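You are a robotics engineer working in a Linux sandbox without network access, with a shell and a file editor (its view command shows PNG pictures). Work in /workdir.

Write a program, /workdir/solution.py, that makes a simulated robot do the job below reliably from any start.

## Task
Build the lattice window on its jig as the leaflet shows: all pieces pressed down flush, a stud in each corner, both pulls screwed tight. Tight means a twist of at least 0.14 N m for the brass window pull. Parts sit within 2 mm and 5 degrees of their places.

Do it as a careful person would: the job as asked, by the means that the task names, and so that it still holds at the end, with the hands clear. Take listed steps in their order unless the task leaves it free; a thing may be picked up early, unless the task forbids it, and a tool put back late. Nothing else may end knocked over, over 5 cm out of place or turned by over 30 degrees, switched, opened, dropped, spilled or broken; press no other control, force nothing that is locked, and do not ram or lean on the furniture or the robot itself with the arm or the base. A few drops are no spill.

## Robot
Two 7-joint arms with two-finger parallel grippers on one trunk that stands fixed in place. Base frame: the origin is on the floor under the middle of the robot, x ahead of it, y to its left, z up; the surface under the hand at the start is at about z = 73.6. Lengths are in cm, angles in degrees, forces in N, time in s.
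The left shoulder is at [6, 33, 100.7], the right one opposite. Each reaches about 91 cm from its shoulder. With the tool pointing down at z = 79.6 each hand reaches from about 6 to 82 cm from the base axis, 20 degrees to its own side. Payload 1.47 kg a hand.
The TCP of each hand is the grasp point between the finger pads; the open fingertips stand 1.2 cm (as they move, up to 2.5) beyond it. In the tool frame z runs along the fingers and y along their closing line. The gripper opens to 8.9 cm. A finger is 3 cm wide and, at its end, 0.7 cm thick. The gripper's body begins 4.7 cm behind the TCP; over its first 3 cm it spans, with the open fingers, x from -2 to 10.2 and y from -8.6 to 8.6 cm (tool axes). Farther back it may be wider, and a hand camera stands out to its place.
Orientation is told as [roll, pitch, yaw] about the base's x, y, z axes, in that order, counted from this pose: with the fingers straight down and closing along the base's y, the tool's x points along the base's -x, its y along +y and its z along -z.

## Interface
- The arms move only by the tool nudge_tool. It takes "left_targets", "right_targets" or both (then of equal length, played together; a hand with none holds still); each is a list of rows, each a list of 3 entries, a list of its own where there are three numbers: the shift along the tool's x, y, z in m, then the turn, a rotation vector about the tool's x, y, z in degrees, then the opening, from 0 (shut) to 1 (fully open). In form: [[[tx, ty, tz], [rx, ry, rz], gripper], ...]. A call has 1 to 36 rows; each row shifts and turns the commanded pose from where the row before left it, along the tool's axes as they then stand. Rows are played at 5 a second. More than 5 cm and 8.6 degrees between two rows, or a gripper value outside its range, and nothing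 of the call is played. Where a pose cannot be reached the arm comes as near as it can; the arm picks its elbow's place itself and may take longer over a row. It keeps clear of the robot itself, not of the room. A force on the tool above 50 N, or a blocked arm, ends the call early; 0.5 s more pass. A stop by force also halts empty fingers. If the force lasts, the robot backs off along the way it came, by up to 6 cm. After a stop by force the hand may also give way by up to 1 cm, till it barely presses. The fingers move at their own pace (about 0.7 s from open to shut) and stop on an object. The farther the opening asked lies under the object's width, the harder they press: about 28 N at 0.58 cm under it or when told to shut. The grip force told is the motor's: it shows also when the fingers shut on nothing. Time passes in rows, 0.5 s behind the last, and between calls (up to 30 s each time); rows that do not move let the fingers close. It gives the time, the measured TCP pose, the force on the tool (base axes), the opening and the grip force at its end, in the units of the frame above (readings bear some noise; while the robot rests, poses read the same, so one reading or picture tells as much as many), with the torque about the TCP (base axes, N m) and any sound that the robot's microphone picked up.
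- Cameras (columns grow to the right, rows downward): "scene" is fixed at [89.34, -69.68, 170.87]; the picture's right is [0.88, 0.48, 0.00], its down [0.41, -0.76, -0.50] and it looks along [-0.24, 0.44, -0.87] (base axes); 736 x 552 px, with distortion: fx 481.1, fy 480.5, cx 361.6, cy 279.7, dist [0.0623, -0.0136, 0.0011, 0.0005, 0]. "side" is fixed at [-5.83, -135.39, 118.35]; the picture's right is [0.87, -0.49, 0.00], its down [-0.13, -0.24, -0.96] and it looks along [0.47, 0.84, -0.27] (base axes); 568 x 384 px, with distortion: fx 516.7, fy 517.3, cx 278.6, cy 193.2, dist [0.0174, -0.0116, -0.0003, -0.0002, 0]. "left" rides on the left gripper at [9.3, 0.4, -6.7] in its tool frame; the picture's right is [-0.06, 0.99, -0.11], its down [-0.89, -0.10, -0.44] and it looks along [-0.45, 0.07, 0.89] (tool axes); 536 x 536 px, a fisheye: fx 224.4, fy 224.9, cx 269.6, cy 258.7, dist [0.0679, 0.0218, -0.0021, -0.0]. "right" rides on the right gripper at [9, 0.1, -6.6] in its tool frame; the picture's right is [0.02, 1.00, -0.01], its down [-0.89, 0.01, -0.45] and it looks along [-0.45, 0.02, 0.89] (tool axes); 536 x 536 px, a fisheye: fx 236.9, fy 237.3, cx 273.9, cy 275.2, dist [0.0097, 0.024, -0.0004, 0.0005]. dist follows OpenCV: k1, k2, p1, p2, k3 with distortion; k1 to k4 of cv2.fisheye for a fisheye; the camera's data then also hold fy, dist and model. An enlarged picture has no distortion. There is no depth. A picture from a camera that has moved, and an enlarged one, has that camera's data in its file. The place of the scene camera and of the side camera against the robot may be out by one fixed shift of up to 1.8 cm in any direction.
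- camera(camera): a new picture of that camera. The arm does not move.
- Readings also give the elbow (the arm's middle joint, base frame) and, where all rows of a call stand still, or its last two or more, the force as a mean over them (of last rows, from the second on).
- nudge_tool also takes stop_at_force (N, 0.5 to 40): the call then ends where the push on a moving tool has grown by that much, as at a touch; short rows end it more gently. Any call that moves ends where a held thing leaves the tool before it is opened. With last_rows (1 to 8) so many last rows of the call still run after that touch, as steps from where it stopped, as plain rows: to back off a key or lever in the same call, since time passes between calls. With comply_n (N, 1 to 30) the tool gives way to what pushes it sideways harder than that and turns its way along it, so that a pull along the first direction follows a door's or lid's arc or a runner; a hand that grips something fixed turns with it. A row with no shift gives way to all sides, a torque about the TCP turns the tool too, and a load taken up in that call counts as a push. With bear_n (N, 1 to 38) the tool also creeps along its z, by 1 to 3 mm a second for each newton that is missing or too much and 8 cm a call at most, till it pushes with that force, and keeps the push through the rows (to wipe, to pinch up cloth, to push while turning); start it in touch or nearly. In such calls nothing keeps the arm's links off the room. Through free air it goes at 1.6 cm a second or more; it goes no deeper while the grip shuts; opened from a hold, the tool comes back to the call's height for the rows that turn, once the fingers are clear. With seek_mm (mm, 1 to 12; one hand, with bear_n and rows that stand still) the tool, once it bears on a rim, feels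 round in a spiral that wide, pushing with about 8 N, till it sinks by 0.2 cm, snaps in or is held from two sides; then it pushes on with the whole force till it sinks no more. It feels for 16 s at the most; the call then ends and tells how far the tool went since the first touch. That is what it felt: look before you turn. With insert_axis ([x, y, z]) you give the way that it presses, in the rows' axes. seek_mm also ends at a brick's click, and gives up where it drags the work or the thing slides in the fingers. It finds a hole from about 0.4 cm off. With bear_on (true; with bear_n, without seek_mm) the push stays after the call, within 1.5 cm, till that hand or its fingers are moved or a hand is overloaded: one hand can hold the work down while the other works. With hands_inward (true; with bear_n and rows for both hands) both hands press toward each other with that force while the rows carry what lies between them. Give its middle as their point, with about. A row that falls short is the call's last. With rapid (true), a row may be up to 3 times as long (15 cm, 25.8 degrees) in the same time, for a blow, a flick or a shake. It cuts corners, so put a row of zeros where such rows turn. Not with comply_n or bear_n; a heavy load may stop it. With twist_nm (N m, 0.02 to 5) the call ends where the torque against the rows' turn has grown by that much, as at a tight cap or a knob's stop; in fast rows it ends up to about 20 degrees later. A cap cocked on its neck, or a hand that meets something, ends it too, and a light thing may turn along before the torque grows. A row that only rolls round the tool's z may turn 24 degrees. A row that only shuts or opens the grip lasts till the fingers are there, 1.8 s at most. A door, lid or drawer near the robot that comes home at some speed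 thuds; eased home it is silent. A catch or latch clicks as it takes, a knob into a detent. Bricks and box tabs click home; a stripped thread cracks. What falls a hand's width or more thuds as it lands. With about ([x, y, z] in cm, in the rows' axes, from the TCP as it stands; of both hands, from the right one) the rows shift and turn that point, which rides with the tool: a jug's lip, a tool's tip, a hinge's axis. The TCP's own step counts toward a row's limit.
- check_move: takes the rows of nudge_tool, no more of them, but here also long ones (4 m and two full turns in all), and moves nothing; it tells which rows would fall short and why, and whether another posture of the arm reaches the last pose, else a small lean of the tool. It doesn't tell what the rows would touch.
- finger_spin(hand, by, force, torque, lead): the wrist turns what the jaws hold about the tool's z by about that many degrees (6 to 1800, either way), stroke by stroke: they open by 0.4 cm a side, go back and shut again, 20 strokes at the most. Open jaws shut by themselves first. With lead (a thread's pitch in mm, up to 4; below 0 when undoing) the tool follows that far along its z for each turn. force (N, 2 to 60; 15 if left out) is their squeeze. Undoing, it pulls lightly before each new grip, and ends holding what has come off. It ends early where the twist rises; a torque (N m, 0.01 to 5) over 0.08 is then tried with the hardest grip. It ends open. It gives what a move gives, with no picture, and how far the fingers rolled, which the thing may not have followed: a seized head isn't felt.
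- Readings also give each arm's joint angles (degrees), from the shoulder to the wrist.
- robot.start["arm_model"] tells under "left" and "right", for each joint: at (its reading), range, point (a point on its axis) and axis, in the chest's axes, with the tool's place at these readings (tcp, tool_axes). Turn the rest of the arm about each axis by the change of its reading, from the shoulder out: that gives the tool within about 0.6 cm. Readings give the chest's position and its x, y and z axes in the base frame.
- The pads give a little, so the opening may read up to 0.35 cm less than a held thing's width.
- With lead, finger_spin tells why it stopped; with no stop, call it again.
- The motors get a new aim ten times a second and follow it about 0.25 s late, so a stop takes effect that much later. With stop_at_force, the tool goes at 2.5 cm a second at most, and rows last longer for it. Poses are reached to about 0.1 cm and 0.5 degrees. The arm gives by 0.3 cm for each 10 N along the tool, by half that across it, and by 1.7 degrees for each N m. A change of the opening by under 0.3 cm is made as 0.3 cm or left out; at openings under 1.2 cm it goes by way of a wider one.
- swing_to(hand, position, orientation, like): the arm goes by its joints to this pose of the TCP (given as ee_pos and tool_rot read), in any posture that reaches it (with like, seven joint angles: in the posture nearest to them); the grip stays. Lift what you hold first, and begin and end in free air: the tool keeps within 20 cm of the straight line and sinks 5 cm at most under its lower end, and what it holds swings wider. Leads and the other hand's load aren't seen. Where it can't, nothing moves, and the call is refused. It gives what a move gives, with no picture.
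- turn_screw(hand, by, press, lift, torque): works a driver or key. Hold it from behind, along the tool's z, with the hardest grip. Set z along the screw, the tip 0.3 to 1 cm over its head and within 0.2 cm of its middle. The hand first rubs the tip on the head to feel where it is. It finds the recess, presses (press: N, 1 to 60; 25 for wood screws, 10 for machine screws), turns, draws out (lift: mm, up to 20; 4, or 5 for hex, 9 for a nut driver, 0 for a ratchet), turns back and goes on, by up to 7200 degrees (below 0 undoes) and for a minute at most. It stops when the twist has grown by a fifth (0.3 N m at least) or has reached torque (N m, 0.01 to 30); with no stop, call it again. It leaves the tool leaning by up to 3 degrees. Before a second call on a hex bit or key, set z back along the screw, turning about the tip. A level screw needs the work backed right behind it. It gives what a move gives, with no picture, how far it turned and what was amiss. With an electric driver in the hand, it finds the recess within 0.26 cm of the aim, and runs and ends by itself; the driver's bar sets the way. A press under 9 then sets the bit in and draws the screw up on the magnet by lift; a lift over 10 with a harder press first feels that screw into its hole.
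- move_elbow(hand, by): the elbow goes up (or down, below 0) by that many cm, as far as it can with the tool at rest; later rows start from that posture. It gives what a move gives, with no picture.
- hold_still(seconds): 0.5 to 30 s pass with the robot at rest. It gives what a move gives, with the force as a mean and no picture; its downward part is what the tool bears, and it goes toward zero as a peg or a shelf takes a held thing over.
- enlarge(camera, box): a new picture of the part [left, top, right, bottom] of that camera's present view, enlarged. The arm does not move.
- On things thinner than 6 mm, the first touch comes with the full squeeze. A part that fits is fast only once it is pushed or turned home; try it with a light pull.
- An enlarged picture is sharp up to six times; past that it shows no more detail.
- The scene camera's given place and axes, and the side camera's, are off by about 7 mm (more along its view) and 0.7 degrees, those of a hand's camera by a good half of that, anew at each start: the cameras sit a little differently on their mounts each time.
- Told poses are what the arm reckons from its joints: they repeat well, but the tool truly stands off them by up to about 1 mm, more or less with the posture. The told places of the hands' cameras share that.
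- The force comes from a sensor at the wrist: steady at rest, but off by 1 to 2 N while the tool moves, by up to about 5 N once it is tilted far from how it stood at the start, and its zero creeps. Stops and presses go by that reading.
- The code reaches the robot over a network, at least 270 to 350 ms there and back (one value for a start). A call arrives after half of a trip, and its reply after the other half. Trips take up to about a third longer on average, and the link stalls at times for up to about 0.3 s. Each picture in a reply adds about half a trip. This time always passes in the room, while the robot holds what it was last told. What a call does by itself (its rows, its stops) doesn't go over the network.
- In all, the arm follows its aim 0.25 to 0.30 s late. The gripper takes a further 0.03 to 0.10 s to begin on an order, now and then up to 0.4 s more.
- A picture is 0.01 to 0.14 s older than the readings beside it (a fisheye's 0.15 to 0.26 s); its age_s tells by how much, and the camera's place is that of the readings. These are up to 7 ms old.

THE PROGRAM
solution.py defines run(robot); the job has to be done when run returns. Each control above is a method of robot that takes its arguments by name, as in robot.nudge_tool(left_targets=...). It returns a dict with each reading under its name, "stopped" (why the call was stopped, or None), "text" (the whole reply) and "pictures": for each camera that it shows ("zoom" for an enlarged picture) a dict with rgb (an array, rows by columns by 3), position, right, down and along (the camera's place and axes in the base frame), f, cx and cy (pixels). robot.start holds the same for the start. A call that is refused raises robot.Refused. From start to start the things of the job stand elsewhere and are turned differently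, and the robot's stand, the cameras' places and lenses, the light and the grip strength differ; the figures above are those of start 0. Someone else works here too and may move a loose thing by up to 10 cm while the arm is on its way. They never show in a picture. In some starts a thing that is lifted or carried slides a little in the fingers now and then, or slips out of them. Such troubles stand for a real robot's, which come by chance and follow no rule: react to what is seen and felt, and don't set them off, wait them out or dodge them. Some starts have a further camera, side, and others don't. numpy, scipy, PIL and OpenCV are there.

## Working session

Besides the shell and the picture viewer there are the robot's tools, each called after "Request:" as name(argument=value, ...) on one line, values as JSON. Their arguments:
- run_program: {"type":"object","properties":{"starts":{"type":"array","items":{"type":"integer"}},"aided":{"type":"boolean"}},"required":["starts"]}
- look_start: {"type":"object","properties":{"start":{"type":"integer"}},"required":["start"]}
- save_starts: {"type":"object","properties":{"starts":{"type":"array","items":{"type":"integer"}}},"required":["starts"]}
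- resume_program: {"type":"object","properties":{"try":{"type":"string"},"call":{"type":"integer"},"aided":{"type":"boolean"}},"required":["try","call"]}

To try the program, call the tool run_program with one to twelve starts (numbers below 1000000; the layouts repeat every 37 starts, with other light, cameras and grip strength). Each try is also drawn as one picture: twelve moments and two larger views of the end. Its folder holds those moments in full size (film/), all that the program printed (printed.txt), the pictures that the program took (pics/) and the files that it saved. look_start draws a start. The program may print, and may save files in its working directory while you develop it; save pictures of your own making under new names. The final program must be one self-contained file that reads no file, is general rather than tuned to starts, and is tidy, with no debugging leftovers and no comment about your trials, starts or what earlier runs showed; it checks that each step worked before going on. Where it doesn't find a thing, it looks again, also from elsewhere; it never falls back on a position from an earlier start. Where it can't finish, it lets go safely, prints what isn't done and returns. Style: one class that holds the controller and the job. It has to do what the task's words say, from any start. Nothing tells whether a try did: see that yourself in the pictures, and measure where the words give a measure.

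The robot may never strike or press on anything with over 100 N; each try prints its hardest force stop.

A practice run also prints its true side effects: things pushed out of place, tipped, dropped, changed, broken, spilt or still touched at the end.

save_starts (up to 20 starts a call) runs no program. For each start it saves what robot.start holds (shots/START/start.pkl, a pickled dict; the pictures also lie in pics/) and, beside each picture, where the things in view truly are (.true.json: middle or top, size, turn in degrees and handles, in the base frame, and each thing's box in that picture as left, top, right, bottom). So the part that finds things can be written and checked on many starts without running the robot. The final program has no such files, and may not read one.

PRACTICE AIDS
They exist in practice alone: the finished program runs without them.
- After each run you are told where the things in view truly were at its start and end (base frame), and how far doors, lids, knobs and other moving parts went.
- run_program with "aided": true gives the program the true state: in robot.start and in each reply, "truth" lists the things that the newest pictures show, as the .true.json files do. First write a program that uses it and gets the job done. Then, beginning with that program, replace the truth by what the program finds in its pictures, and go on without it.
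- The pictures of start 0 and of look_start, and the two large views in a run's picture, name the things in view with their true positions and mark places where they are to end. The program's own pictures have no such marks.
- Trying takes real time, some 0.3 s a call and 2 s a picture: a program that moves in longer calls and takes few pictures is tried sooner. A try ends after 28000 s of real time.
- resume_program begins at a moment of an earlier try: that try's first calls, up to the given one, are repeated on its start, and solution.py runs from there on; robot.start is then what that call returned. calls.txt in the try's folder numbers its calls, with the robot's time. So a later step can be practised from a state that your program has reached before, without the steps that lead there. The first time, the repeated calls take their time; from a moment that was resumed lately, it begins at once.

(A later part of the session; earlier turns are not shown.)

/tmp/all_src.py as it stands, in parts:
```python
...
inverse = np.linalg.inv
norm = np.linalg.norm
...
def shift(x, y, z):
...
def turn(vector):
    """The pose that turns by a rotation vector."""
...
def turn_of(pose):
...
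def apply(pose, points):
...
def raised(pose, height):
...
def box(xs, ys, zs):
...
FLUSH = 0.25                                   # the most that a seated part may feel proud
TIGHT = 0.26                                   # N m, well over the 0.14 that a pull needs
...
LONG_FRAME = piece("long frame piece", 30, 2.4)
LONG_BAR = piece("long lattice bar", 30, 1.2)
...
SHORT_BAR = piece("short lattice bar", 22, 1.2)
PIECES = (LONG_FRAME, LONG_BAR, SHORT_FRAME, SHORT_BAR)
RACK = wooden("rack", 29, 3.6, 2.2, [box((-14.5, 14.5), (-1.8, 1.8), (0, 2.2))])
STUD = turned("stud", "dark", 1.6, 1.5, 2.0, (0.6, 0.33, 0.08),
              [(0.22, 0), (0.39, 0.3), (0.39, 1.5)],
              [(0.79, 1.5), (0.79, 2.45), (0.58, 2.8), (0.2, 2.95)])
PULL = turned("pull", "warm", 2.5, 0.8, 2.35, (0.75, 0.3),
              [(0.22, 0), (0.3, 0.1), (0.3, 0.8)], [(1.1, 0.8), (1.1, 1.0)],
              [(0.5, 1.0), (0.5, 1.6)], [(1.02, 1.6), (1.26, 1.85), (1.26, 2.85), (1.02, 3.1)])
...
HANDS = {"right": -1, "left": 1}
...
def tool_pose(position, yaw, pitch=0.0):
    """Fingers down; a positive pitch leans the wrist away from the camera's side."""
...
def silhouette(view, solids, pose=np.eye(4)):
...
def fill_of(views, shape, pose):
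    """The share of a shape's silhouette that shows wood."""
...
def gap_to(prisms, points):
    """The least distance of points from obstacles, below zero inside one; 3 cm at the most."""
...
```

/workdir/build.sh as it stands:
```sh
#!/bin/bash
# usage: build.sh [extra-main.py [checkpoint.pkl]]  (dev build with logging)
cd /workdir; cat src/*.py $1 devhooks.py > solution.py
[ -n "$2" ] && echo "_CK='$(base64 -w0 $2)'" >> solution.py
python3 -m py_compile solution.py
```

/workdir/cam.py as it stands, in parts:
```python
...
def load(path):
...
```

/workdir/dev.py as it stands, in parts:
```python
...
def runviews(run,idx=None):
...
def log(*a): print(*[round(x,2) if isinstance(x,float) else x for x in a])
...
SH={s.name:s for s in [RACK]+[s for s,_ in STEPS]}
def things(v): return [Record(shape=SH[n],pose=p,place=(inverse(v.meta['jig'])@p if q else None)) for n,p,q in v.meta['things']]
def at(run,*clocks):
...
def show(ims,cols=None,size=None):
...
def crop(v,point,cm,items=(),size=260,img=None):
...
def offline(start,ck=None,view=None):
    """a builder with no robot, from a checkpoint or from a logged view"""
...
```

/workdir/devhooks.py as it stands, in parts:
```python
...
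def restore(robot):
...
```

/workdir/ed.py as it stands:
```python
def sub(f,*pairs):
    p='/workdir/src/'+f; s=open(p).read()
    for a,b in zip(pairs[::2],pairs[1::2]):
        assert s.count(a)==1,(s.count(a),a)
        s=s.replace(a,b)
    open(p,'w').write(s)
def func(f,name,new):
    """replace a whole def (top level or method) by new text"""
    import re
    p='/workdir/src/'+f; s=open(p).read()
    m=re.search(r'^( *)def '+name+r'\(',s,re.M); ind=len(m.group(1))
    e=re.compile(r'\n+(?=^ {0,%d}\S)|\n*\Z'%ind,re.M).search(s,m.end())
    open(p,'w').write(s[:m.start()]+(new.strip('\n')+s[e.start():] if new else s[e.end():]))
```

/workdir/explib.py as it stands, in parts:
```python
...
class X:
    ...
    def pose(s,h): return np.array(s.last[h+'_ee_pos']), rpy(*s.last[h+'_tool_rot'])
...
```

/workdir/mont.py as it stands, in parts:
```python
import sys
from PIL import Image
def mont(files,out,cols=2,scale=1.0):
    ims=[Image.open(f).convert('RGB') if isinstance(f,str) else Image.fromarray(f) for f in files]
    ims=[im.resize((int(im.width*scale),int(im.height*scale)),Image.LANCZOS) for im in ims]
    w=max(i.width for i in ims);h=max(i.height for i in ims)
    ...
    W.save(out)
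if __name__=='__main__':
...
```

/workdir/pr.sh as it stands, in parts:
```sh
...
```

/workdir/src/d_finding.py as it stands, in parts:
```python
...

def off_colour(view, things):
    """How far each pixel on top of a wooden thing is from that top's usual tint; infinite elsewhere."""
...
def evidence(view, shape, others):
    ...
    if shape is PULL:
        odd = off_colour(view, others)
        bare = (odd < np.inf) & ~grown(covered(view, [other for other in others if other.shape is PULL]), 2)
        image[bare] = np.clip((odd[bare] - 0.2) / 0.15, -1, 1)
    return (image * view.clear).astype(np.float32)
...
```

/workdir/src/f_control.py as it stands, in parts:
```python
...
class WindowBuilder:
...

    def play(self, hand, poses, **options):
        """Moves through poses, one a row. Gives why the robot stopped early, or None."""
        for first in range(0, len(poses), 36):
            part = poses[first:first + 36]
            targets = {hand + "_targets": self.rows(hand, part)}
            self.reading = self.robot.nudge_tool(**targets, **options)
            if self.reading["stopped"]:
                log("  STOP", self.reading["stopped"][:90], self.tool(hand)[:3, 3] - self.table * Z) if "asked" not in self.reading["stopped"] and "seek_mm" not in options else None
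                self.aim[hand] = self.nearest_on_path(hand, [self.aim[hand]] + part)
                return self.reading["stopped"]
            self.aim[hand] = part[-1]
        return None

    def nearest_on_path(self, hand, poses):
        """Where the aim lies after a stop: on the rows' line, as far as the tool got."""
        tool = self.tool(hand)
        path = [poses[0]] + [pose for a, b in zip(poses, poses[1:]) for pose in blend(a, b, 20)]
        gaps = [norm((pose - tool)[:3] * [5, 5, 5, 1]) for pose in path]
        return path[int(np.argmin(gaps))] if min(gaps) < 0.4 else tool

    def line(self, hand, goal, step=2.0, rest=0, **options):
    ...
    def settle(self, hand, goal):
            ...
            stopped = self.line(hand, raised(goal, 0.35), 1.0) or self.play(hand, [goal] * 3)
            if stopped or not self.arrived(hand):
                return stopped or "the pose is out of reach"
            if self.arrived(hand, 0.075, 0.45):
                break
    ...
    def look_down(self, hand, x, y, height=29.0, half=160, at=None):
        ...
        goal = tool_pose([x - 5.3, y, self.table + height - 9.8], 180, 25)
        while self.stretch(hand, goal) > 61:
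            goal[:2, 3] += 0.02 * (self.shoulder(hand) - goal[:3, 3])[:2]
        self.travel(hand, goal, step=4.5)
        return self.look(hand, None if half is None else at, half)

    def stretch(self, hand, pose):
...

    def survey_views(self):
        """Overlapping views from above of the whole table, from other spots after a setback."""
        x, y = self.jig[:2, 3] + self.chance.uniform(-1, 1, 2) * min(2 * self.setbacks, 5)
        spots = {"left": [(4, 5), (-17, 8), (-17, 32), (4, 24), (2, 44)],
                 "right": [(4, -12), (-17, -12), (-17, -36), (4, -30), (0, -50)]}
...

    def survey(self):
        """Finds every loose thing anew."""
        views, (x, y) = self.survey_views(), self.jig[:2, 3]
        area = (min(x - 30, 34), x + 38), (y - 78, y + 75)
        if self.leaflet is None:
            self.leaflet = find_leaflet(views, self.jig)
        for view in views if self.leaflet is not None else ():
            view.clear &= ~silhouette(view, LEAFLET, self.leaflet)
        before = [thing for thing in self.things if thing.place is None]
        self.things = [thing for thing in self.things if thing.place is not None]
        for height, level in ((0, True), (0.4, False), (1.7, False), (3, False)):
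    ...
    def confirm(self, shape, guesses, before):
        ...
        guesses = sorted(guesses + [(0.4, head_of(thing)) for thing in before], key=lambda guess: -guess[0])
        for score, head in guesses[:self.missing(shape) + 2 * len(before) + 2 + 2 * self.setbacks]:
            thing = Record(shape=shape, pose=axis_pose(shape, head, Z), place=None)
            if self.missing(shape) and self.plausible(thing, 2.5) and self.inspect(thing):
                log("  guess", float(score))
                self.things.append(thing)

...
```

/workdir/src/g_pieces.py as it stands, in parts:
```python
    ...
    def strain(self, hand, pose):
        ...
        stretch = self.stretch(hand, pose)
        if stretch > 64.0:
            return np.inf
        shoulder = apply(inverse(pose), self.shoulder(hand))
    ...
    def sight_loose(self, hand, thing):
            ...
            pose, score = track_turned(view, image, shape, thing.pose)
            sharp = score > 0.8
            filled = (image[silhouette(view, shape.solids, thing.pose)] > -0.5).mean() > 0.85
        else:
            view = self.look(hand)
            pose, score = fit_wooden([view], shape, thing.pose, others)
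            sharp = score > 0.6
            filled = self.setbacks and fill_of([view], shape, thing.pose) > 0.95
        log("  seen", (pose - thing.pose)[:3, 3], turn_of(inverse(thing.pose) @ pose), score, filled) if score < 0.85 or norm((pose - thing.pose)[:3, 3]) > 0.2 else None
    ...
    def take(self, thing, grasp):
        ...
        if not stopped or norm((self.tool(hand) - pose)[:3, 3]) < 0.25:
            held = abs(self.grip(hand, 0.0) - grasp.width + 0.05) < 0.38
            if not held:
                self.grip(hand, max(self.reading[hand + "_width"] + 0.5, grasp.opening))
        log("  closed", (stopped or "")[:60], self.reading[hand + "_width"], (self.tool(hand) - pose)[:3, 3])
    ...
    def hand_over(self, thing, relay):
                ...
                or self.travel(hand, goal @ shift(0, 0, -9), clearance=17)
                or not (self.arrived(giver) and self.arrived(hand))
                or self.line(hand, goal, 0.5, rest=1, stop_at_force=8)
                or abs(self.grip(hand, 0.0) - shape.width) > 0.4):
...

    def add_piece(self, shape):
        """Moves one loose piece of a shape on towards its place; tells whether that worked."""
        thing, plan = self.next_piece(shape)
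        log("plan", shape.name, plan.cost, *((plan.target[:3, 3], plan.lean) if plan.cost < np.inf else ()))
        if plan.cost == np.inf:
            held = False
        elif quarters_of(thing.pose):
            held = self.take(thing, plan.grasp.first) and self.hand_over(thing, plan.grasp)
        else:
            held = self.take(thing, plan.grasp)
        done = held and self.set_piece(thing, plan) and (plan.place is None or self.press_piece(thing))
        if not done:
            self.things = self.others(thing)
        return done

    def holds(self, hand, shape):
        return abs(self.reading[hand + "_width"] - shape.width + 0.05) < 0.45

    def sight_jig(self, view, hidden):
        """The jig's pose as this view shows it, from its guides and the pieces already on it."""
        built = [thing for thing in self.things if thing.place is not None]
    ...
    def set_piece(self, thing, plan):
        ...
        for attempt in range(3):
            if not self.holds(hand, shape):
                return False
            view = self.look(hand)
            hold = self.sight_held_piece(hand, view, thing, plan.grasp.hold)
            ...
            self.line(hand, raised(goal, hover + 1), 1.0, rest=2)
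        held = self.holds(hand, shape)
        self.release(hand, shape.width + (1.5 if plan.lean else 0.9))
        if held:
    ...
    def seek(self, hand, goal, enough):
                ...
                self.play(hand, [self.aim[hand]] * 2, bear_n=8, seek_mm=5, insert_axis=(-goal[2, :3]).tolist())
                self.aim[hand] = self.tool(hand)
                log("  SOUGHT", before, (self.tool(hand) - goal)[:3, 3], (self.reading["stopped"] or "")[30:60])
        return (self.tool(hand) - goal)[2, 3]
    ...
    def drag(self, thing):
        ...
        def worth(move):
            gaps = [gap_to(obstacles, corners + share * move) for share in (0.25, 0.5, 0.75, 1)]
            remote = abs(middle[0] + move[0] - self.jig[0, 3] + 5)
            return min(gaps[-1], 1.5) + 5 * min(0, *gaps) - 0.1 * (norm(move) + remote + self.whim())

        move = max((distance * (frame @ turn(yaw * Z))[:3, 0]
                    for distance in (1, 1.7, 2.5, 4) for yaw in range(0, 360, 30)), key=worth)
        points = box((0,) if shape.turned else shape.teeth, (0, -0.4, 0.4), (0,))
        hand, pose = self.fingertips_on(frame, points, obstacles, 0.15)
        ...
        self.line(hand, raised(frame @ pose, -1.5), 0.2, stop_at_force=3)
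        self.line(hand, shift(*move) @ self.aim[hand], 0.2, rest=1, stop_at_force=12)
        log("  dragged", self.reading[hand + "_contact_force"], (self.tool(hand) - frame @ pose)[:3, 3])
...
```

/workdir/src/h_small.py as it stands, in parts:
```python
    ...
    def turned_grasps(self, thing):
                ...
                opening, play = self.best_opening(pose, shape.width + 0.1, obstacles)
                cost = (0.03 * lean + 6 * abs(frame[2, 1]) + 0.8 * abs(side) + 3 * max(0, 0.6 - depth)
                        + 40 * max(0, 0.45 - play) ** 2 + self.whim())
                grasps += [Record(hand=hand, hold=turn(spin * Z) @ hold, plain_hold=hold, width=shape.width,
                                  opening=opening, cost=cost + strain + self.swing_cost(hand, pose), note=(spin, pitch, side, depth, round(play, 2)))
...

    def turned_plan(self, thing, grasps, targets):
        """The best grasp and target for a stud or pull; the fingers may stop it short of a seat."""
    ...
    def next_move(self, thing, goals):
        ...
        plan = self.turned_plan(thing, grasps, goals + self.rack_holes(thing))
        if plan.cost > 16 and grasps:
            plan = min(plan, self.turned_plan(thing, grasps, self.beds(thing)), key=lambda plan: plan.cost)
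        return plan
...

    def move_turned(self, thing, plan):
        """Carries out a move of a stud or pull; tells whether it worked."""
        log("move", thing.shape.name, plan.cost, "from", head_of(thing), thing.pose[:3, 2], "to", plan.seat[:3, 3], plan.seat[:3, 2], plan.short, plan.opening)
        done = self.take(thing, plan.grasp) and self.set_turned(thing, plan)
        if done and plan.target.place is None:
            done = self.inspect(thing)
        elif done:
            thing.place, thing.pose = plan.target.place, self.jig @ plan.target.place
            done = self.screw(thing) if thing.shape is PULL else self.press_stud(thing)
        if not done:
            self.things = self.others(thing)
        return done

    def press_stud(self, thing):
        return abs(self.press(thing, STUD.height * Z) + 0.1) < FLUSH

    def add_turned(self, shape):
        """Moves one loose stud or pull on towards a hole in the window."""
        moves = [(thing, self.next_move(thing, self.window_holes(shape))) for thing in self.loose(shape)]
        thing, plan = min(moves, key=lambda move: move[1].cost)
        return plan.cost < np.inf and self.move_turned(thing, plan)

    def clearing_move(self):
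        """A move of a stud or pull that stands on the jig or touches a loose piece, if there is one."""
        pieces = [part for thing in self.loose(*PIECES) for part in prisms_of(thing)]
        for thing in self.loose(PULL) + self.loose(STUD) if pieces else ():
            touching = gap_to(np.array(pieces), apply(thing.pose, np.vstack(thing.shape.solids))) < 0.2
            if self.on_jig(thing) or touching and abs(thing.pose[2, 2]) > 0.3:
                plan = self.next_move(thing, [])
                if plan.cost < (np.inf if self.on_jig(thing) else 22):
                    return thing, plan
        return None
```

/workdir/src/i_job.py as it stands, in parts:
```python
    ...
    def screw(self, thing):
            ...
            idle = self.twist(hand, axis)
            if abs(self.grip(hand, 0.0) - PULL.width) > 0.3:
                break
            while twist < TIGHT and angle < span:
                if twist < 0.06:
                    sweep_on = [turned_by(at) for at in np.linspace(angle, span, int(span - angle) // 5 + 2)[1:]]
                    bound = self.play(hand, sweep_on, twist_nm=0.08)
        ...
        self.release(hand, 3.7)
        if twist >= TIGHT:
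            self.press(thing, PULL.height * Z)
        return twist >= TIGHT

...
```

```bash
cd /workdir && python3 - <<'E'
from dev import *
b=offline(13,ck='runs/023_start13/ck_s13.pkl')
for p in ([31.24,-12.01,81.66],[43.24,-4.06,81.67],[31.19,3.95,81.63],[21.73,9.97,81.58],[54.76,9.91,81.76],[30.08,21.16,83.24],[22.03,10.52,82.9],[34.05,18.48,82.9],[22,26.5,82.9]):
    print(p,b.stretch('left',tool_pose(p,180,25)))
print(b.stretch('left',tool_pose([40,38,103],180)), b.robot.start['arm_model']['left']['range'])
E
cp runs/023_start13/ck_s13.pkl .
cat > e.py <<'E'
from ed import *
sub('g_pieces.py','''0.2, rest=1, stop_at_force=12)''','''0.15, rest=1, bear_n=self.BEAR)''')
sub('f_control.py','''            self.aim[hand] = part[-1]
        return None
''','''            self.aim[hand] = part[-1]
            if "bear_n" in options:
                self.aim[hand] = self.tool(hand)
            elif not self.arrived(hand):
                log("  SHORT", (self.tool(hand) - part[-1])[:3, 3], part[-1][:3, 3], self.reading["text"][:150])
                self.aim[hand] = self.tool(hand)
                return "the pose is out of reach"
        return None
''')
sub('g_pieces.py','''                self.aim[hand] = self.tool(hand)
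                log("  SOUGHT"''','''                self.aim[hand] = self.tool(hand)
                log("  SOUGHT"''')
E
python3 e.py
cat > x_drag.py <<'E'

def run(robot):
    b = restore(robot)
    for shape,bear in ((LONG_BAR,5), (SHORT_BAR,2), (SHORT_BAR,10), (LONG_FRAME,6), (PULL,6)):
        b.BEAR=bear
        ts=b.loose(shape)
        t=min(ts,key=lambda t:abs(t.pose[2,2])) if shape.turned else ts[int(b.chance.integers(len(ts)))]
        fake=None
        if not shape.turned:
            C=apply(t.pose,np.vstack(shape.solids))
            side=max((1,-1),key=lambda s:gap_to(b.obstacles(t),C+2*s*t.pose[:3,1]))
            fake=Record(shape=LONG_BAR,pose=t.pose@shift(0,-side*(shape.width/2+0.6),0),place=None); b.things.append(fake)
        before=t.pose.copy()
        b.drag(t)
        if fake: b.things=b.others(fake); b.inspect_piece(t)
        else: b.inspect(t)
        log("MOVED",(t.pose-before)[:3,3],turn_of(t.pose@inverse(before)))
    for x,y in ((39.3,18.5),(27.3,26.5),(55,10)):
        b.look_down("left",x,y,18.5,60); log(x,y,b.tool("left")[:3,3],(b.tool("left")-b.aim["left"])[:3,3], b.reading["stopped"], "|", b.reading["text"][-300:].replace("\n"," "))
E
./build.sh x_drag.py ck_s13.pkl
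```

```text
[31.24, -12.01, 81.66] 39.94473143972991
[43.24, -4.06, 81.67] 38.43583893625881
[31.19, 3.95, 81.63] 25.223383099939426
[21.73, 9.97, 81.58] 16.28191352146265
[54.76, 9.91, 81.76] 37.694485350090254
[30.08, 21.16, 83.24] 11.178772360048326
[22.03, 10.52, 82.9] 16.06792866443427
[34.05, 18.48, 82.9] 15.820433605875255
[22, 26.5, 82.9] 2.6535434423616127
38.02322851482227 [[-175.0, 175.0], [-116.0, 118.0], [-175.0, 175.0], [-3.0, 181.0], [-175.0, 175.0], [-95.0, 178.0], [-175.0, 175.0]]
```

Request:
resume_program(try="023_start13", call=94, aided=true)

```text
start 13: the program ran to its end; ended at 337 s after 61 calls; force stops 0; side effects: none; picture: runs/024_start13/film.png
truly, at the start (base frame, cm): long frame piece middle [66.4, 35.4, 73.9], turned 2.0 degrees; long frame piece middle [60.8, 22.8, 73.9], turned 5.0 degrees; long lattice bar middle [73.5, -47.0, 73.9], turned -171.0 degrees; long lattice bar middle [72.7, -32.4, 73.9], turned 175.0 degrees; long lattice bar middle [61.9, 49.5, 73.9], turned 22.0 degrees; short frame piece middle [63.7, -56.4, 73.9], turned -23.0 degrees; short frame piece middle [58.9, 29.6, 73.9], turned -3.0 degrees; short lattice bar middle [67.4, -26.5, 73.9], turned 3.0 degrees; short lattice bar middle [66.3, -36.4, 73.9], turned -5.0 degrees; short lattice bar middle [78.2, -41.0, 73.9], turned -1.0 degrees; short lattice bar middle [66.4, 17.6, 73.9], turned 11.0 degrees; short lattice bar middle [67.9, -19.7, 73.9], turned -177.0 degrees; iron corner stud middle [46.6, -2.9, 74.5], turned -34.0 degrees; iron corner stud middle [55.0, 10.8, 74.5], turned 98.0 degrees; iron corner stud middle [48.4, 16.4, 74.5], turned 93.0 degrees; iron corner stud middle [50.2, -20.2, 74.5], turned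 -16.0 degrees
truly, at the end (base frame, cm): long frame piece middle [65.7, 36.7, 73.9], turned 2.0 degrees; long frame piece middle [60.8, 22.8, 73.9], turned 5.0 degrees; long lattice bar middle [73.6, -47.4, 73.6], turned -172.0 degrees; long lattice bar middle [72.7, -32.4, 73.9], turned 175.0 degrees; long lattice bar middle [61.9, 49.5, 73.9], turned 22.0 degrees; short frame piece middle [63.7, -56.4, 73.9], turned -23.0 degrees; short frame piece middle [58.9, 29.6, 73.9], turned -3.0 degrees; short lattice bar middle [67.4, -26.5, 73.9], turned 3.0 degrees; short lattice bar middle [66.3, -36.4, 73.9], turned -5.0 degrees; short lattice bar middle [78.2, -41.0, 73.9], turned -1.0 degrees; short lattice bar middle [64.1, 18.4, 73.9], turned 11.0 degrees; short lattice bar middle [67.5, -19.5, 73.6], turned 179.0 degrees; iron corner stud middle [46.6, -2.9, 74.5], turned -34.0 degrees; iron corner stud middle [55.0, 10.8, 74.5], turned 98.0 degrees; iron corner stud middle [48.4, 16.4, 74.5], turned 93.0 degrees; iron corner stud middle [50.2, -20.2, 74.5], turned -16.0 degrees
0, 0.0, 0.0], [0.0, 1.0, 0.0], [0.0, 0.0, 1.0]]
                                                                                                                                                                                                                                                                                                                                                                                                                                                                                                                                                                                                                                                                                                                                                                                                                                                                                                                                                                                                                                                                                                                                                                                                                                                                                           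                                                                                                                                                                                                                                                                                                                                                                                                                                                                                                                                                                                                                                                                                                                                                                                                                                                                                                                                                                                                                                                                                                                                                                                                                                                       .
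```

```bash
cd /workdir && ./pr.sh 024 . 230 | grep -vE "guess|inspect" | tail -32
```

```text
[194] DRAG long lattice bar [ 73.62 -47.1   73.96] [ 0.28 -1.68  0.  ] right
[207]   dragged [-0.2, -0.2, -0.2] [ 0.29 -1.67 -0.91]
[218] MOVED [-0.07  0.46  0.75] [92.72 14.5  -0.92]
[218] DRAG short lattice bar [66.48 17.53 74.03] [-2.36  0.82  0.  ] right
[231]   dragged [0.6, -0.8, 2.6] [-2.33  0.89  0.02]
[248] MOVED [-0.07  1.39  2.03] [145.71  28.01   0.05]
[248] DRAG short lattice bar [ 67.97 -19.78  74.06] [-3.34 -2.2   0.  ] left
[264]   dragged [3.0, 5.5, 12.6] [-1.05 -2.85 -1.85]
[266]   SHORT [-0.66 -0.19 -1.33] [ 64.65 -23.17  77.9 ] clock: 265.6
left_ee_pos: [63.99, -23.36, 76.57]
left_tool_rot: [0.2, 29.7, 153.3]
left_contact_force: [-0.2, 0.0, 0.5]
left_wrist_torque: [0.03, 0.0,
[280] MOVED [-0.36  1.11  0.5 ] [86.98  1.54 -3.72]
[280] DRAG long frame piece [66.59 35.35 73.95] [-0.89  1.45  0.  ] left
[295]   dragged [1.9, -2.3, 6.1] [-0.74  1.11  0.01]
[305] MOVED [0.06 0.99 0.94] [90.01  1.58  0.79]
[305] DRAG pull [53.25  5.08 74.33] [0.38 0.92 0.  ] left
[316]   dragged [-1.9, -1.2, 6.9] [0.11 0.85 0.03]
[327] MOVED [ 0.28  0.29 -0.15] [-0.49  3.46  0.89]
[331] 39.3 18.5 [33.91 18.65 81.39] [-0.09  0.15 -0.36] None | dth: 8.88 right_grasp_force: 0.1 right_joint angles: [16.0, -27.9, -19.9, 131.2, -9.5, 76.0, 1.0] right_elbow: [-2.48, -37.31, 128.92] left joints allow a turn about t
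[333]   SHORT [ 7.85 -5.17 -0.06] [22.   26.5  81.75] clock: 332.8
left_ee_pos: [29.85, 21.33, 81.69]
left_tool_rot: [-0.4, 25.0, -179.7]
left_contact_force: [0.1, -0.1, 0.1]
left_wrist_torque: [0.03, 0.0
[333] 27.3 26.5 [29.85 21.33 81.69] [0. 0. 0.] None | idth: 8.88 right_grasp_force: 0.0 right_joint angles: [16.0, -27.9, -19.9, 131.2, -9.5, 76.0, 1.0] right_elbow: [-2.48, -37.31, 128.92] left joints allow a turn about the tool'
[337] 55 10 [49.73  9.91 81.71] [ 0.03 -0.09 -0.04] None | dth: 8.88 right_grasp_force: 0.0 right_joint angles: [16.0, -27.9, -19.9, 131.2, -9.5, 76.0, 1.0] right_elbow: [-2.48, -37.31, 128.92] left joints allow a turn about the t
```

```bash
cd /workdir && cat > t8.py <<'E'
from dev import *
import sys
cases=[]
for run in sorted(glob.glob('runs/019*')+glob.glob('runs/022*')):
    V=pickle.load(open(run+'/views.pkl','rb')); got=[]
    for i,d in enumerate(V):
        if d['f']<500: continue
        for n,p,q in d['things']:
            if n=='pull' and not q and 3.55<p[2,3]+2.35-d['table']<3.95 and abs(p[0,3]-d['jig'][0,3])>13:
                r=apply(inverse(d['tool']),apply(p,2.35*Z))
                if norm(r[:2])<1.5 and 3.5<r[2]<9.5: got.append(i)
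    cases+=[(run,i) for i in got[:1]+got[-1:]]
print(len(cases))
ims=[];ev=[]
for run,i in cases[:14]:
    v=runviews(run,[i])[0]
    T=things(v); t=min([t for t in T if t.shape is PULL and t.place is None],key=lambda t:norm(head_of(t)-v.tool[:3,3]))
    e=evidence(v,PULL,[o for o in T if o is not t])
    pose,score=track_turned(v,e,PULL,t.pose)
    print(run,i,(pose-t.pose)[:2,3],round(score,2),round((e[silhouette(v, PULL.solids, t.pose)] > -0.5).mean(),2))
    ims.append(crop(v,head_of(t),3.5,[(PULL.solids[-1:],pose)],170)); ev.append(crop(v,head_of(t),3.5,[],170,img=np.dstack([(e+1)*127]*3)))
n=7
show(ims[:n]+ev[:n]+ims[n:]+[ims[0]*0]*(2*n-len(ims))+ev[n:],n)
E
cat > e.py <<'E'
from ed import *
func('d_finding.py','off_colour','''
def yellowness(view, things):
    """How much yellower each pixel on a wooden thing's top is than that wood; NaN elsewhere."""
    image = np.full(view.clear.shape, np.nan)
    for shape, pose in [(thing.shape, thing.pose) for thing in things if not thing.shape.turned]:
        face = box((-0.5, 0.5), (-0.5, 0.5), (1,)) * [shape.length - 0.3, shape.width - 0.3, shape.height]
        top = silhouette(view, [face], pose) & view.clear & view.masks["warm"]
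        if top.sum() > 50 and not quarters_of(pose):
            yellow = view.tint[top] @ [1, -3]
            image[top] = np.fmin(image[top], yellow - np.median(yellow))
    return image
''')
sub('d_finding.py','''        odd = off_colour(view, others)
        bare = (odd < np.inf) & ~grown''','''        yellow = yellowness(view, others)
        bare = ~np.isnan(yellow) & ~grown''','''np.clip((odd[bare] - 0.2) / 0.15, -1, 1)''','''np.clip((yellow[bare] - 0.18) / 0.12, -1, 1)''')
E
python3 t8.py; python3 e.py; python3 t8.py
```

```text
14
runs/019_start1 66 [-0.01 -0.07] 0.9 0.99
runs/019_start1 169 [0.08 0.  ] 0.76 0.99
runs/019_start13 39 [-0.04 -0.04] 0.85 1.0
runs/019_start13 39 [-0.04 -0.04] 0.85 1.0
runs/022_start3 39 [0.1  0.02] 0.8 1.0
runs/022_start3 45 [0.08 0.08] 0.82 0.99
runs/022_start4 39 [0.05 0.05] 0.89 0.99
runs/022_start4 39 [0.05 0.05] 0.89 0.99
runs/022_start5 39 [0.12 0.06] 0.88 0.99
runs/022_start5 286 [-0.04 -0.01] 0.92 0.97
runs/022_start6 229 [0.59 0.5 ] 0.6 0.62
runs/022_start6 229 [0.59 0.5 ] 0.6 0.62
runs/022_start7 45 [0.1 0. ] 0.89 0.99
runs/022_start7 45 [0.1 0. ] 0.89 0.99
14
runs/019_start1 66 [-0.11 -0.1 ] 0.96 0.94
runs/019_start1 169 [0.   0.04] 0.95 0.96
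runs/019_start13 39 [-0.14 -0.04] 0.92 0.91
runs/019_start13 39 [-0.14 -0.04] 0.92 0.91
runs/022_start3 39 [-0.04  0.01] 0.93 0.99
runs/022_start3 45 [-0.05  0.06] 0.93 0.98
runs/022_start4 39 [-0.04  0.05] 0.95 0.96
runs/022_start4 39 [-0.04  0.05] 0.95 0.96
runs/022_start5 39 [0.   0.04] 0.95 0.96
runs/022_start5 286 [-0.12  0.05] 0.97 0.95
runs/022_start6 229 [-0.01 -0.19] 0.93 0.9
runs/022_start6 229 [-0.01 -0.19] 0.93 0.9
runs/022_start7 45 [ 0.01 -0.03] 0.95 0.98
runs/022_start7 45 [ 0.01 -0.03] 0.95 0.98
```

View /workdir/m1.png

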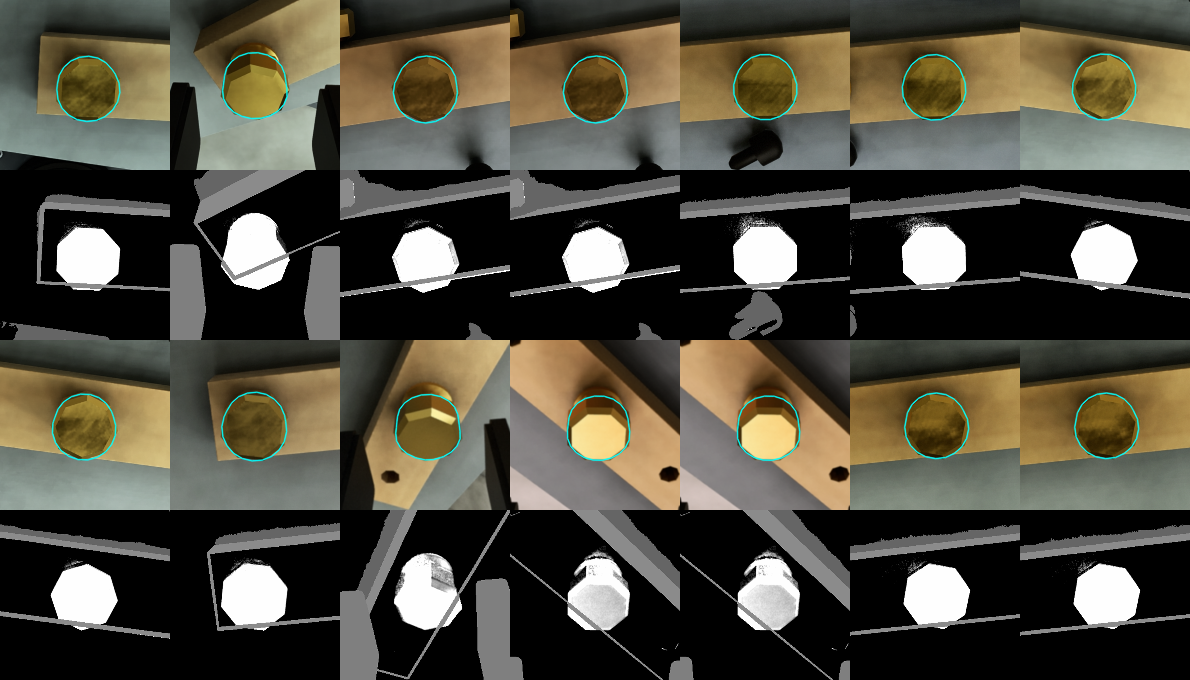

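```bash
cd /workdir && cat > t9.py <<'E'
from dev import *
import re
# every pre-grasp look at a stud or pull, re-evaluated
for run in sorted(glob.glob('runs/019*')+glob.glob('runs/022*')):
    V=pickle.load(open(run+'/views.pkl','rb')); c=np.array([d['clock'] for d in V]); out=[]
    for m in re.finditer(r'\[(\d+)\] take (stud|pull)',open(run+'/printed.txt').read()):
        i=int(np.argmax(c>int(m.group(1))+1))
        v=runviews(run,[i])[0]; S=SH[m.group(2)]
        T=things(v); t=min([t for t in T if t.shape is S and t.place is None],key=lambda t:norm(head_of(t)-v.tool[:3,3]))
        e=evidence(v,S,[o for o in T if o is not t])
        pose,score=track_turned(v,e,S,t.pose)
        out.append('%s%s:%.2f'%(S.name[0],m.group(1),score)+('/%.2f/%.2f'%(norm((pose-t.pose)[:2,3]),(e[silhouette(v, S.solids, t.pose)] > -0.5).mean()) if score<0.85 else ''))
    print(run,*out)
E
python3 t9.py; cat t6.py; python3 t6.py runs/022_start[045] 2>&1 | grep pull | cut -c1-150 | tail -30
```

```text
runs/019_start1 p355:0.96 s894:0.94 s942:0.94 s987:0.96 s1035:0.43/0.03/1.00 p1079:0.97 p1132:0.97 p1199:0.96 p1270:0.95 p1328:0.96 p1515:0.96
runs/019_start13 p176:0.92
runs/019_start2 s756:0.94 s810:0.89 s852:0.75/0.08/0.87 s897:0.63/0.22/0.95 p951:0.94 p1133:0.93 p1182:0.95
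runs/022_start0 s799:0.94 s852:0.94 s895:0.94 s935:0.91 p981:0.69/0.66/0.82 p1043:0.93 p1240:0.96 p1295:0.95
runs/022_start3 p178:0.95 p225:0.96 s892:0.94 s946:0.93 s1002:0.90
runs/022_start4 p172:0.88 s1131:0.93 s1183:0.92 s1240:0.93 s1295:0.95 p1343:0.95 p1404:0.95 p1466:0.96 p1534:0.95 p1598:0.95 p1660:0.95 p1725:0.96 p1791:0.94 p1979:0.91 p2203:0.92 p2344:0.87
runs/022_start5 p172:0.97 p220:0.94 s1193:0.92 s1252:0.92 s1294:0.92 s1343:0.92 p1381:0.97 p1435:0.98 p1496:0.94 p1675:0.97 p1734:0.97 p1793:0.97 p1851:0.96 p1916:0.97 p1975:0.95 p2030:0.95
runs/022_start6 p177:0.99 p249:0.96 p323:0.88 p386:0.88 s1362:0.93 s1427:0.85/0.11/0.96 s1474:0.67/0.11/0.97 s1514:0.78/0.42/0.79 s1580:0.94 s1623:0.85/0.18/0.99 p1689:0.92 p1746:0.93 p1804:0.91 p1992:0.95
runs/022_start7 p207:0.94
from dev import *
import re,sys,time
from multiprocessing import Pool
def job(a):
    run,line=a
    m=re.search(r'inspect (\w+) \[(.*?)\] \[(.*?)\] (\S+) views (\d+)',line)
    sh=SH[m[1]]; i=int(m[5]); vs=idx(run,i,i+1,i+2); tb=vs[0].meta['table']
    head=np.array(m[2].split(),float)+tb*Z
    o=[t for t in things(vs[0]) if not(t.shape is sh and norm(head_of(t)-head)<1.5)]
    p,s=fit_turned(vs,sh,head,o,tb)
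    ims=[evidence(v,sh,o) for v in vs]
    w=support(vs,ims,sh,p); h=apply(p,sh.head*Z)
    up=axis_pose(sh,h,Z*np.sign(p[2,2]))
    for size,way in itertools.product((0.2,0.1,0.1,0.05,0.05,0.025),(X,Y,Z)):
        up=max((shift(*sg*size*way)@up for sg in (0,1,-1)),key=lambda t:support(vs,ims,sh,t))
    return f"{run[4:]} v{i} {sh.name} {h-tb*Z} was[{m[3]}] {m[4]} now {p[:3,2]} {s:.2f} w {w:.2f} up {support(vs,ims,sh,up)/w:.3f}"
if __name__=='__main__':
    J=[]
    for run in sys.argv[1:]:
      for d in sorted(glob.glob('runs/'+run+'*')):
        L=[l for l in open(d+'/printed.txt') if 'inspect' in l and 'views' in l]
        J+=[(os.path.basename(d),l) for l in L[:14]]
    print('\n'.join(Pool(4).map(job,J)))
```

```bash
cd /workdir && cat > e.py <<'E'
from ed import *
sub('g_pieces.py','''0.15, rest=1, bear_n=self.BEAR)''','''0.15, rest=1, bear_n=3)''',
'''                self.aim[hand] = self.tool(hand)
                log("  SOUGHT"''','''                log("  SOUGHT"''',
'''            remote = abs(middle[0] + move[0] - self.jig[0, 3] + 5)
            return min(gaps[-1], 1.5) + 5 * min(0, *gaps) - 0.1 * (norm(move) + remote + self.whim())

        move = max((distance * (frame @ turn(yaw * Z))[:3, 0]
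                    for distance in (1, 1.7, 2.5, 4) for yaw in range(0, 360, 30)), key=worth)
''','''            remote = norm((middle + move - self.jig[:3, 3] + 5 * X) * [1, 0.5, 0])
            tips_over = shape.width < 1.5 and norm(np.cross(along, move)) > 0.3 * norm(move)
            return (min(gaps[-1], 1.5) + 5 * min(0, *gaps) - 0.7 * tips_over
                    - 0.1 * (0.5 * norm(move) + remote + self.whim()))

        move = max((distance * (frame @ turn(yaw * Z))[:3, 0]
                    for distance in (1.5, 2.5, 4, 5.5) for yaw in np.arange(0, 360, 7.5)), key=worth)
''',
'''        if stretch > 64.0:
''','''        if not 17 < stretch < 64:
''',
'''            sharp = score > 0.8
            filled = (image[silhouette(view, shape.solids, thing.pose)] > -0.5).mean() > 0.85
''','''            sharp = score > 0.8
            inside = silhouette(view, shape.solids, thing.pose)
            filled = (image[inside] > -0.5).sum() > (0.85 - 0.04 * self.setbacks) * inside.sum()
''',
'''fill_of([view], shape, thing.pose) > 0.95''','''fill_of([view], shape, thing.pose) > 0.98 - 0.03 * self.setbacks''',
'''        if plan.cost == np.inf:
            held = False
''','''        if plan.cost == np.inf:
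            self.drag(thing)
            held = False
''')
func('f_control.py','play','''
    def play(self, hand, poses, **options):
        """Moves through poses, one a row. Gives why the robot stopped early, or None."""
        for first in range(0, len(poses), 36):
            start, part = self.aim[hand], poses[first:first + 36]
            targets = {hand + "_targets": self.rows(hand, part)}
            self.reading = self.robot.nudge_tool(**targets, **options)
            self.aim[hand], stopped = part[-1], self.reading["stopped"]
            log("  SOUND", self.reading["sound"]) if self.reading.get("sound") else None
            if "bear_n" in options:
                self.aim[hand] = self.tool(hand)
            elif stopped:
                self.aim[hand] = self.nearest_on_path(hand, [start] + part)
            elif not self.arrived(hand):
                self.aim[hand], stopped = self.tool(hand), "the pose is out of reach"
            if stopped:
                log("  STOP", stopped[:90], self.tool(hand)[:3, 3] - self.table * Z, (part[-1] - self.tool(hand))[:3, 3]) if "asked" not in stopped and "seek_mm" not in options else None
                return stopped
        return None
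''')
sub('f_control.py','''        while self.stretch(hand, goal) > 61:
            goal[:2, 3] += 0.02 * (self.shoulder(hand) - goal[:3, 3])[:2]
''','''        while self.stretch(hand, goal) > 61:
            goal[:2, 3] += 0.02 * (self.shoulder(hand) - goal[:3, 3])[:2]
        while self.stretch(hand, goal) < 19 or goal[0, 3] < 30:
            goal[0, 3] += 1
''',
'''            if stopped or not self.arrived(hand):
                return stopped or "the pose is out of reach"
''','''            if stopped:
                return stopped
''',
'''        for score, head in guesses[:self.missing(shape)''','''        for _, head in guesses[:self.missing(shape)''',
'''                log("  guess", float(score))
''','',
'''    def survey(self):
        """Finds every loose thing anew."""
''','''    def survey(self):
        """Finds every loose thing anew, with a second look from other spots if one is missing."""
        for stray in (min(2 * self.setbacks, 5), 6):
            self.search(self.survey_views(stray))
            if not any(self.missing(shape) for shape in (RACK, *PIECES, STUD, PULL)):
                return

    def search(self, views):
        """Finds the loose things in views of the whole table."""
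''',
'''        views, (x, y) = self.survey_views(), self.jig[:2, 3]
''','''        x, y = self.jig[:2, 3]
''',
'''    def survey_views(self):
        """Overlapping views from above of the whole table, from other spots after a setback."""
        x, y = self.jig[:2, 3] + self.chance.uniform(-1, 1, 2) * min(2 * self.setbacks, 5)
''','''    def survey_views(self, stray):
        """Overlapping views from above of the whole table, from spots that stray by so much."""
        x, y = self.jig[:2, 3] + self.chance.uniform(-stray, stray, 2)
''')
sub('g_pieces.py','''                or not (self.arrived(giver) and self.arrived(hand))
''','')
func('h_small.py','turned_plan','''
    def askew_grasps(self, thing):
        """Grasps at any angle to a lying stud or pull, good only for laying it down elsewhere."""
        obstacles, grasps = self.obstacles(thing), []
        points = apply(thing.pose, np.vstack(thing.shape.solids))
        for yaw, pitch, (side, depth) in itertools.product(range(0, 360, 10), (0, 20), thing.shape.grips):
            pose = tool_pose(head_of(thing), yaw, pitch) @ shift(-side, 0, depth - 2.5)
            x, y, z = apply(inverse(pose), points).T
            between = y[(np.abs(x) < 1.7) & (z < 2.6)]
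            pose, width = pose @ shift(0, (between.max() + between.min()) / 2, 0), np.ptp(between)
            opening, play = self.best_opening(pose, round(width, 1), obstacles)
            hold = inverse(thing.pose) @ pose
            cost = 0.03 * pitch + width + self.head_cost(side, depth, play)
            grasps += [Record(hand=hand, hold=hold, plain_hold=hold, width=width, opening=opening,
                              cost=cost + self.strain(hand, pose) + self.swing_cost(hand, pose), note=("askew", yaw, pitch, side, depth, round(play, 2)))
                       for hand in HANDS if play > 0.04]
        return sorted(grasps, key=lambda grasp: grasp.cost)

    def head_cost(self, side, depth, play):
        """A cost for taking a head near the edge of the pads, or with little room."""
        return 0.8 * abs(side) + 3 * max(0, 0.6 - depth) + 40 * max(0, 0.45 - play) ** 2 + self.whim()

    def turned_plan(self, thing, grasps, targets):
        """The best grasp and target for a stud or pull; the fingers may stop it short of a seat."""
        obstacles, best = self.obstacles(thing), Record(cost=np.inf)
        seats = [(target, target.pose @ turn(spin * Z)) for target in targets for spin in target.spins]
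        for grasp, (target, seat) in itertools.product(grasps, seats):
            if grasp.cost + target.cost >= best.cost:
                continue
            pose = seat @ grasp.plain_hold
            short = max(0, target.surface + 0.17 - apply(pose, 2.5 * Z)[2] + 1.5 * abs(pose[2, 0]))
            pose, lean = raised(pose, short), np.degrees(np.arccos(np.clip(-pose[2, 2], -1, 1)))
            if short > target.leeway or lean > 63:
                continue
            cost = (grasp.cost + target.cost + 0.03 * lean + 2 * short
                    + self.strain(grasp.hand, pose) + self.swing_cost(grasp.hand, pose))
            if cost < best.cost:
                opening, play = self.best_opening(raised(pose, 0.2), round(grasp.width, 1) + 0.1, obstacles)
                cost += 40 * max(0, 0.35 - play) ** 2 + self.whim()
                if cost < best.cost and play > 0.2:
                    best = Record(cost=cost, grasp=grasp, target=target, seat=raised(seat, short),
                                  short=short, opening=opening)
        return best
''')
sub('h_small.py','''                cost = (0.03 * lean + 6 * abs(frame[2, 1]) + 0.8 * abs(side) + 3 * max(0, 0.6 - depth)
                        + 40 * max(0, 0.45 - play) ** 2 + self.whim())
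''','''                cost = 0.03 * lean + 6 * abs(frame[2, 1]) + self.head_cost(side, depth, play)
''',
'''        if plan.cost > 16 and grasps:
''','''        if plan.cost > 16:
            grasps += self.askew_grasps(thing) if abs(thing.pose[2, 2]) < 0.6 else []
''',
'''        if not self.holds(hand, shape):
            return False
        if target.mouth''','''        if not self.holds(plan.grasp):
            return False
        if target.mouth''',
'''        held = self.holds(hand, shape)
        self.release(hand, plan.opening)''','''        held = self.holds(plan.grasp)
        self.release(hand, plan.opening)''')
sub('g_pieces.py','''    def holds(self, hand, shape):
        return abs(self.reading[hand + "_width"] - shape.width + 0.05) < 0.45
''','''    def holds(self, grasp):
        return abs(self.reading[grasp.hand + "_width"] - grasp.width) < 0.45
''','''            if not self.holds(hand, shape):''','''            if not self.holds(plan.grasp):''',
'''        held = self.holds(hand, shape)''','''        held = self.holds(plan.grasp)''',
'''            held = abs(self.grip(hand, 0.0) - grasp.width + 0.05) < 0.38
''','''            self.grip(hand, 0.0)
            held = self.holds(grasp)
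''')
func('h_small.py','move_turned','''
    def move_turned(self, thing, plan):
        """Carries out a move of a stud or pull; tells whether it worked."""
        log("move", thing.shape.name, plan.cost, "from", head_of(thing), thing.pose[:3, 2], "to", plan.seat[:3, 3], plan.seat[:3, 2], plan.short, plan.opening)
        moved = self.take(thing, plan.grasp) and self.set_turned(thing, plan)
        if moved and plan.target.place is not None:
            return self.fasten(thing, plan.target.place)
        return moved and self.inspect(thing) or self.forget(thing)

    def fasten(self, thing, place):
        """Presses a stud home or screws a pull tight; tells whether it then is at its proper height."""
        thing.place, thing.pose = place, self.jig @ place
        if thing.shape is PULL and not self.screw(thing):
            return self.forget(thing)
        return not abs(self.press(thing, thing.shape.height * Z) + 0.08) > FLUSH or self.forget(thing)
''')
func('h_small.py','press_stud','')
func('h_small.py','add_turned','''
    def add_turned(self, shape):
        """Moves one loose stud or pull on towards a hole in the window.

        A pull that already stands in its hole may have taken the thread, and is not lifted.
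        """
        for thing, place in itertools.product(self.loose(shape), self.free(shape)):
            x, y, z = apply(inverse(self.jig @ place), head_of(thing)) - shape.head * Z
            if np.hypot(x, y) < 0.4 and z < (0.65 if shape is PULL else 0.2) and thing.pose[2, 2] > 0.96:
                log("LODGED", shape.name, x, y, z)
                return self.fasten(thing, place)
        moves = [(thing, self.next_move(thing, self.window_holes(shape))) for thing in self.loose(shape)]
        thing, plan = min(moves, key=lambda move: move[1].cost)
        if plan.cost == np.inf:
            self.drag(thing)
            return self.forget(thing)
        return self.move_turned(thing, plan)
''')
func('g_pieces.py','add_piece','''
    def add_piece(self, shape):
        """Moves one loose piece of a shape on towards its place; tells whether that worked."""
        thing, plan = self.next_piece(shape)
        log("plan", shape.name, plan.cost, *((plan.target[:3, 3], plan.lean) if plan.cost < np.inf else ()))
        if plan.cost == np.inf:
            self.drag(thing)
            return self.forget(thing)
        if quarters_of(thing.pose):
            held = self.take(thing, plan.grasp.first) and self.hand_over(thing, plan.grasp)
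        else:
            held = self.take(thing, plan.grasp)
        done = held and self.set_piece(thing, plan) and (plan.place is None or self.press_piece(thing))
        return done or self.forget(thing)

    def forget(self, thing):
        """Drops what is known of a thing after a failed move, and reports that failure."""
        self.things = self.others(thing)
        return False
''')
sub('i_job.py','''            if abs(self.grip(hand, 0.0) - PULL.width) > 0.3:
                break
''','''            if all(abs(self.grip(hand, 0.0) - PULL.width) > 0.5 for _ in range(2)):
                log("  GRIP", self.reading[hand + "_width"])
                break
''','int(span - angle) // 5 + 2','int(span - angle) // 3 + 2',
'''        if twist >= TIGHT:
            self.press(thing, PULL.height * Z)
''','')
E
python3 e.py; cat > t7.py <<'E'
from dev import *
import time
v=at('022_start3',1500)[0]
b=offline(3,view=v)
t=b.loose(STUD)[0]
t0=time.time(); p=b.next_move(t,b.window_holes(STUD)); print(time.time()-t0,p.cost,p.grasp.note,p.grasp.width,p.seat[:3,3],p.seat[:3,2])
t.pose=p.seat
t0=time.time(); p=b.next_move(t,b.window_holes(STUD)); print(time.time()-t0,p.cost,p.grasp.note,p.grasp.width,p.seat[:3,3],p.seat[:3,2])
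E
python3 t7.py; grep -h "press" runs/022*/printed.txt runs/019*/printed.txt | grep -E " (3.25|4.1) *\]" | awk '{for(i=1;i<NF;i++) if($i=="proud") printf "%s(%s) ", $(i+1), $(i-1)}'
```

```text
1.3155570030212402 18.91817134747828 ('askew', 180, 0, 0, 0.6, 0.38) 2.8328744902211707 [64.44 21.93 75.58] [-0. -1.  0.]
0.8387837409973145 12.542034777510356 (0, -55, 0, 0.08, np.float64(0.08)) 1.6 [76.72 11.88 77.22] [0. 0. 1.]
-0.17(0.0) -0.17(0.0) -0.15(0.0) -0.11(20.0) 0.02(10.0) -0.02(0.0) -0.11(0.0) -0.1(0.0) -0.1(10.0) -0.12(0.0) -0.13(0.0) -0.1(20.0) -0.17(30.0) 0.03(0.0) -0.01(10.0) -0.14(0.0) -0.12(0.0) -0.12(0.0) -0.14(0.0) 0.0(0.0) -0.01(0.0) -0.09(0.0) -0.08(0.0) -0.11(0.0) -0.14(0.0) -0.0(0.0) -0.02(0.0) -0.11(0.0) -0.12(0.0) -0.12(0.0) -0.1(30.0) 0.02(0.0) 0.01(0.0) -0.08(0.0) -0.09(0.0) -0.1(0.0) -0.1(0.0) 0.01(0.0) 0.02(10.0) 
```

```bash
cd /workdir
./build.sh
```

```text
(no output)
```

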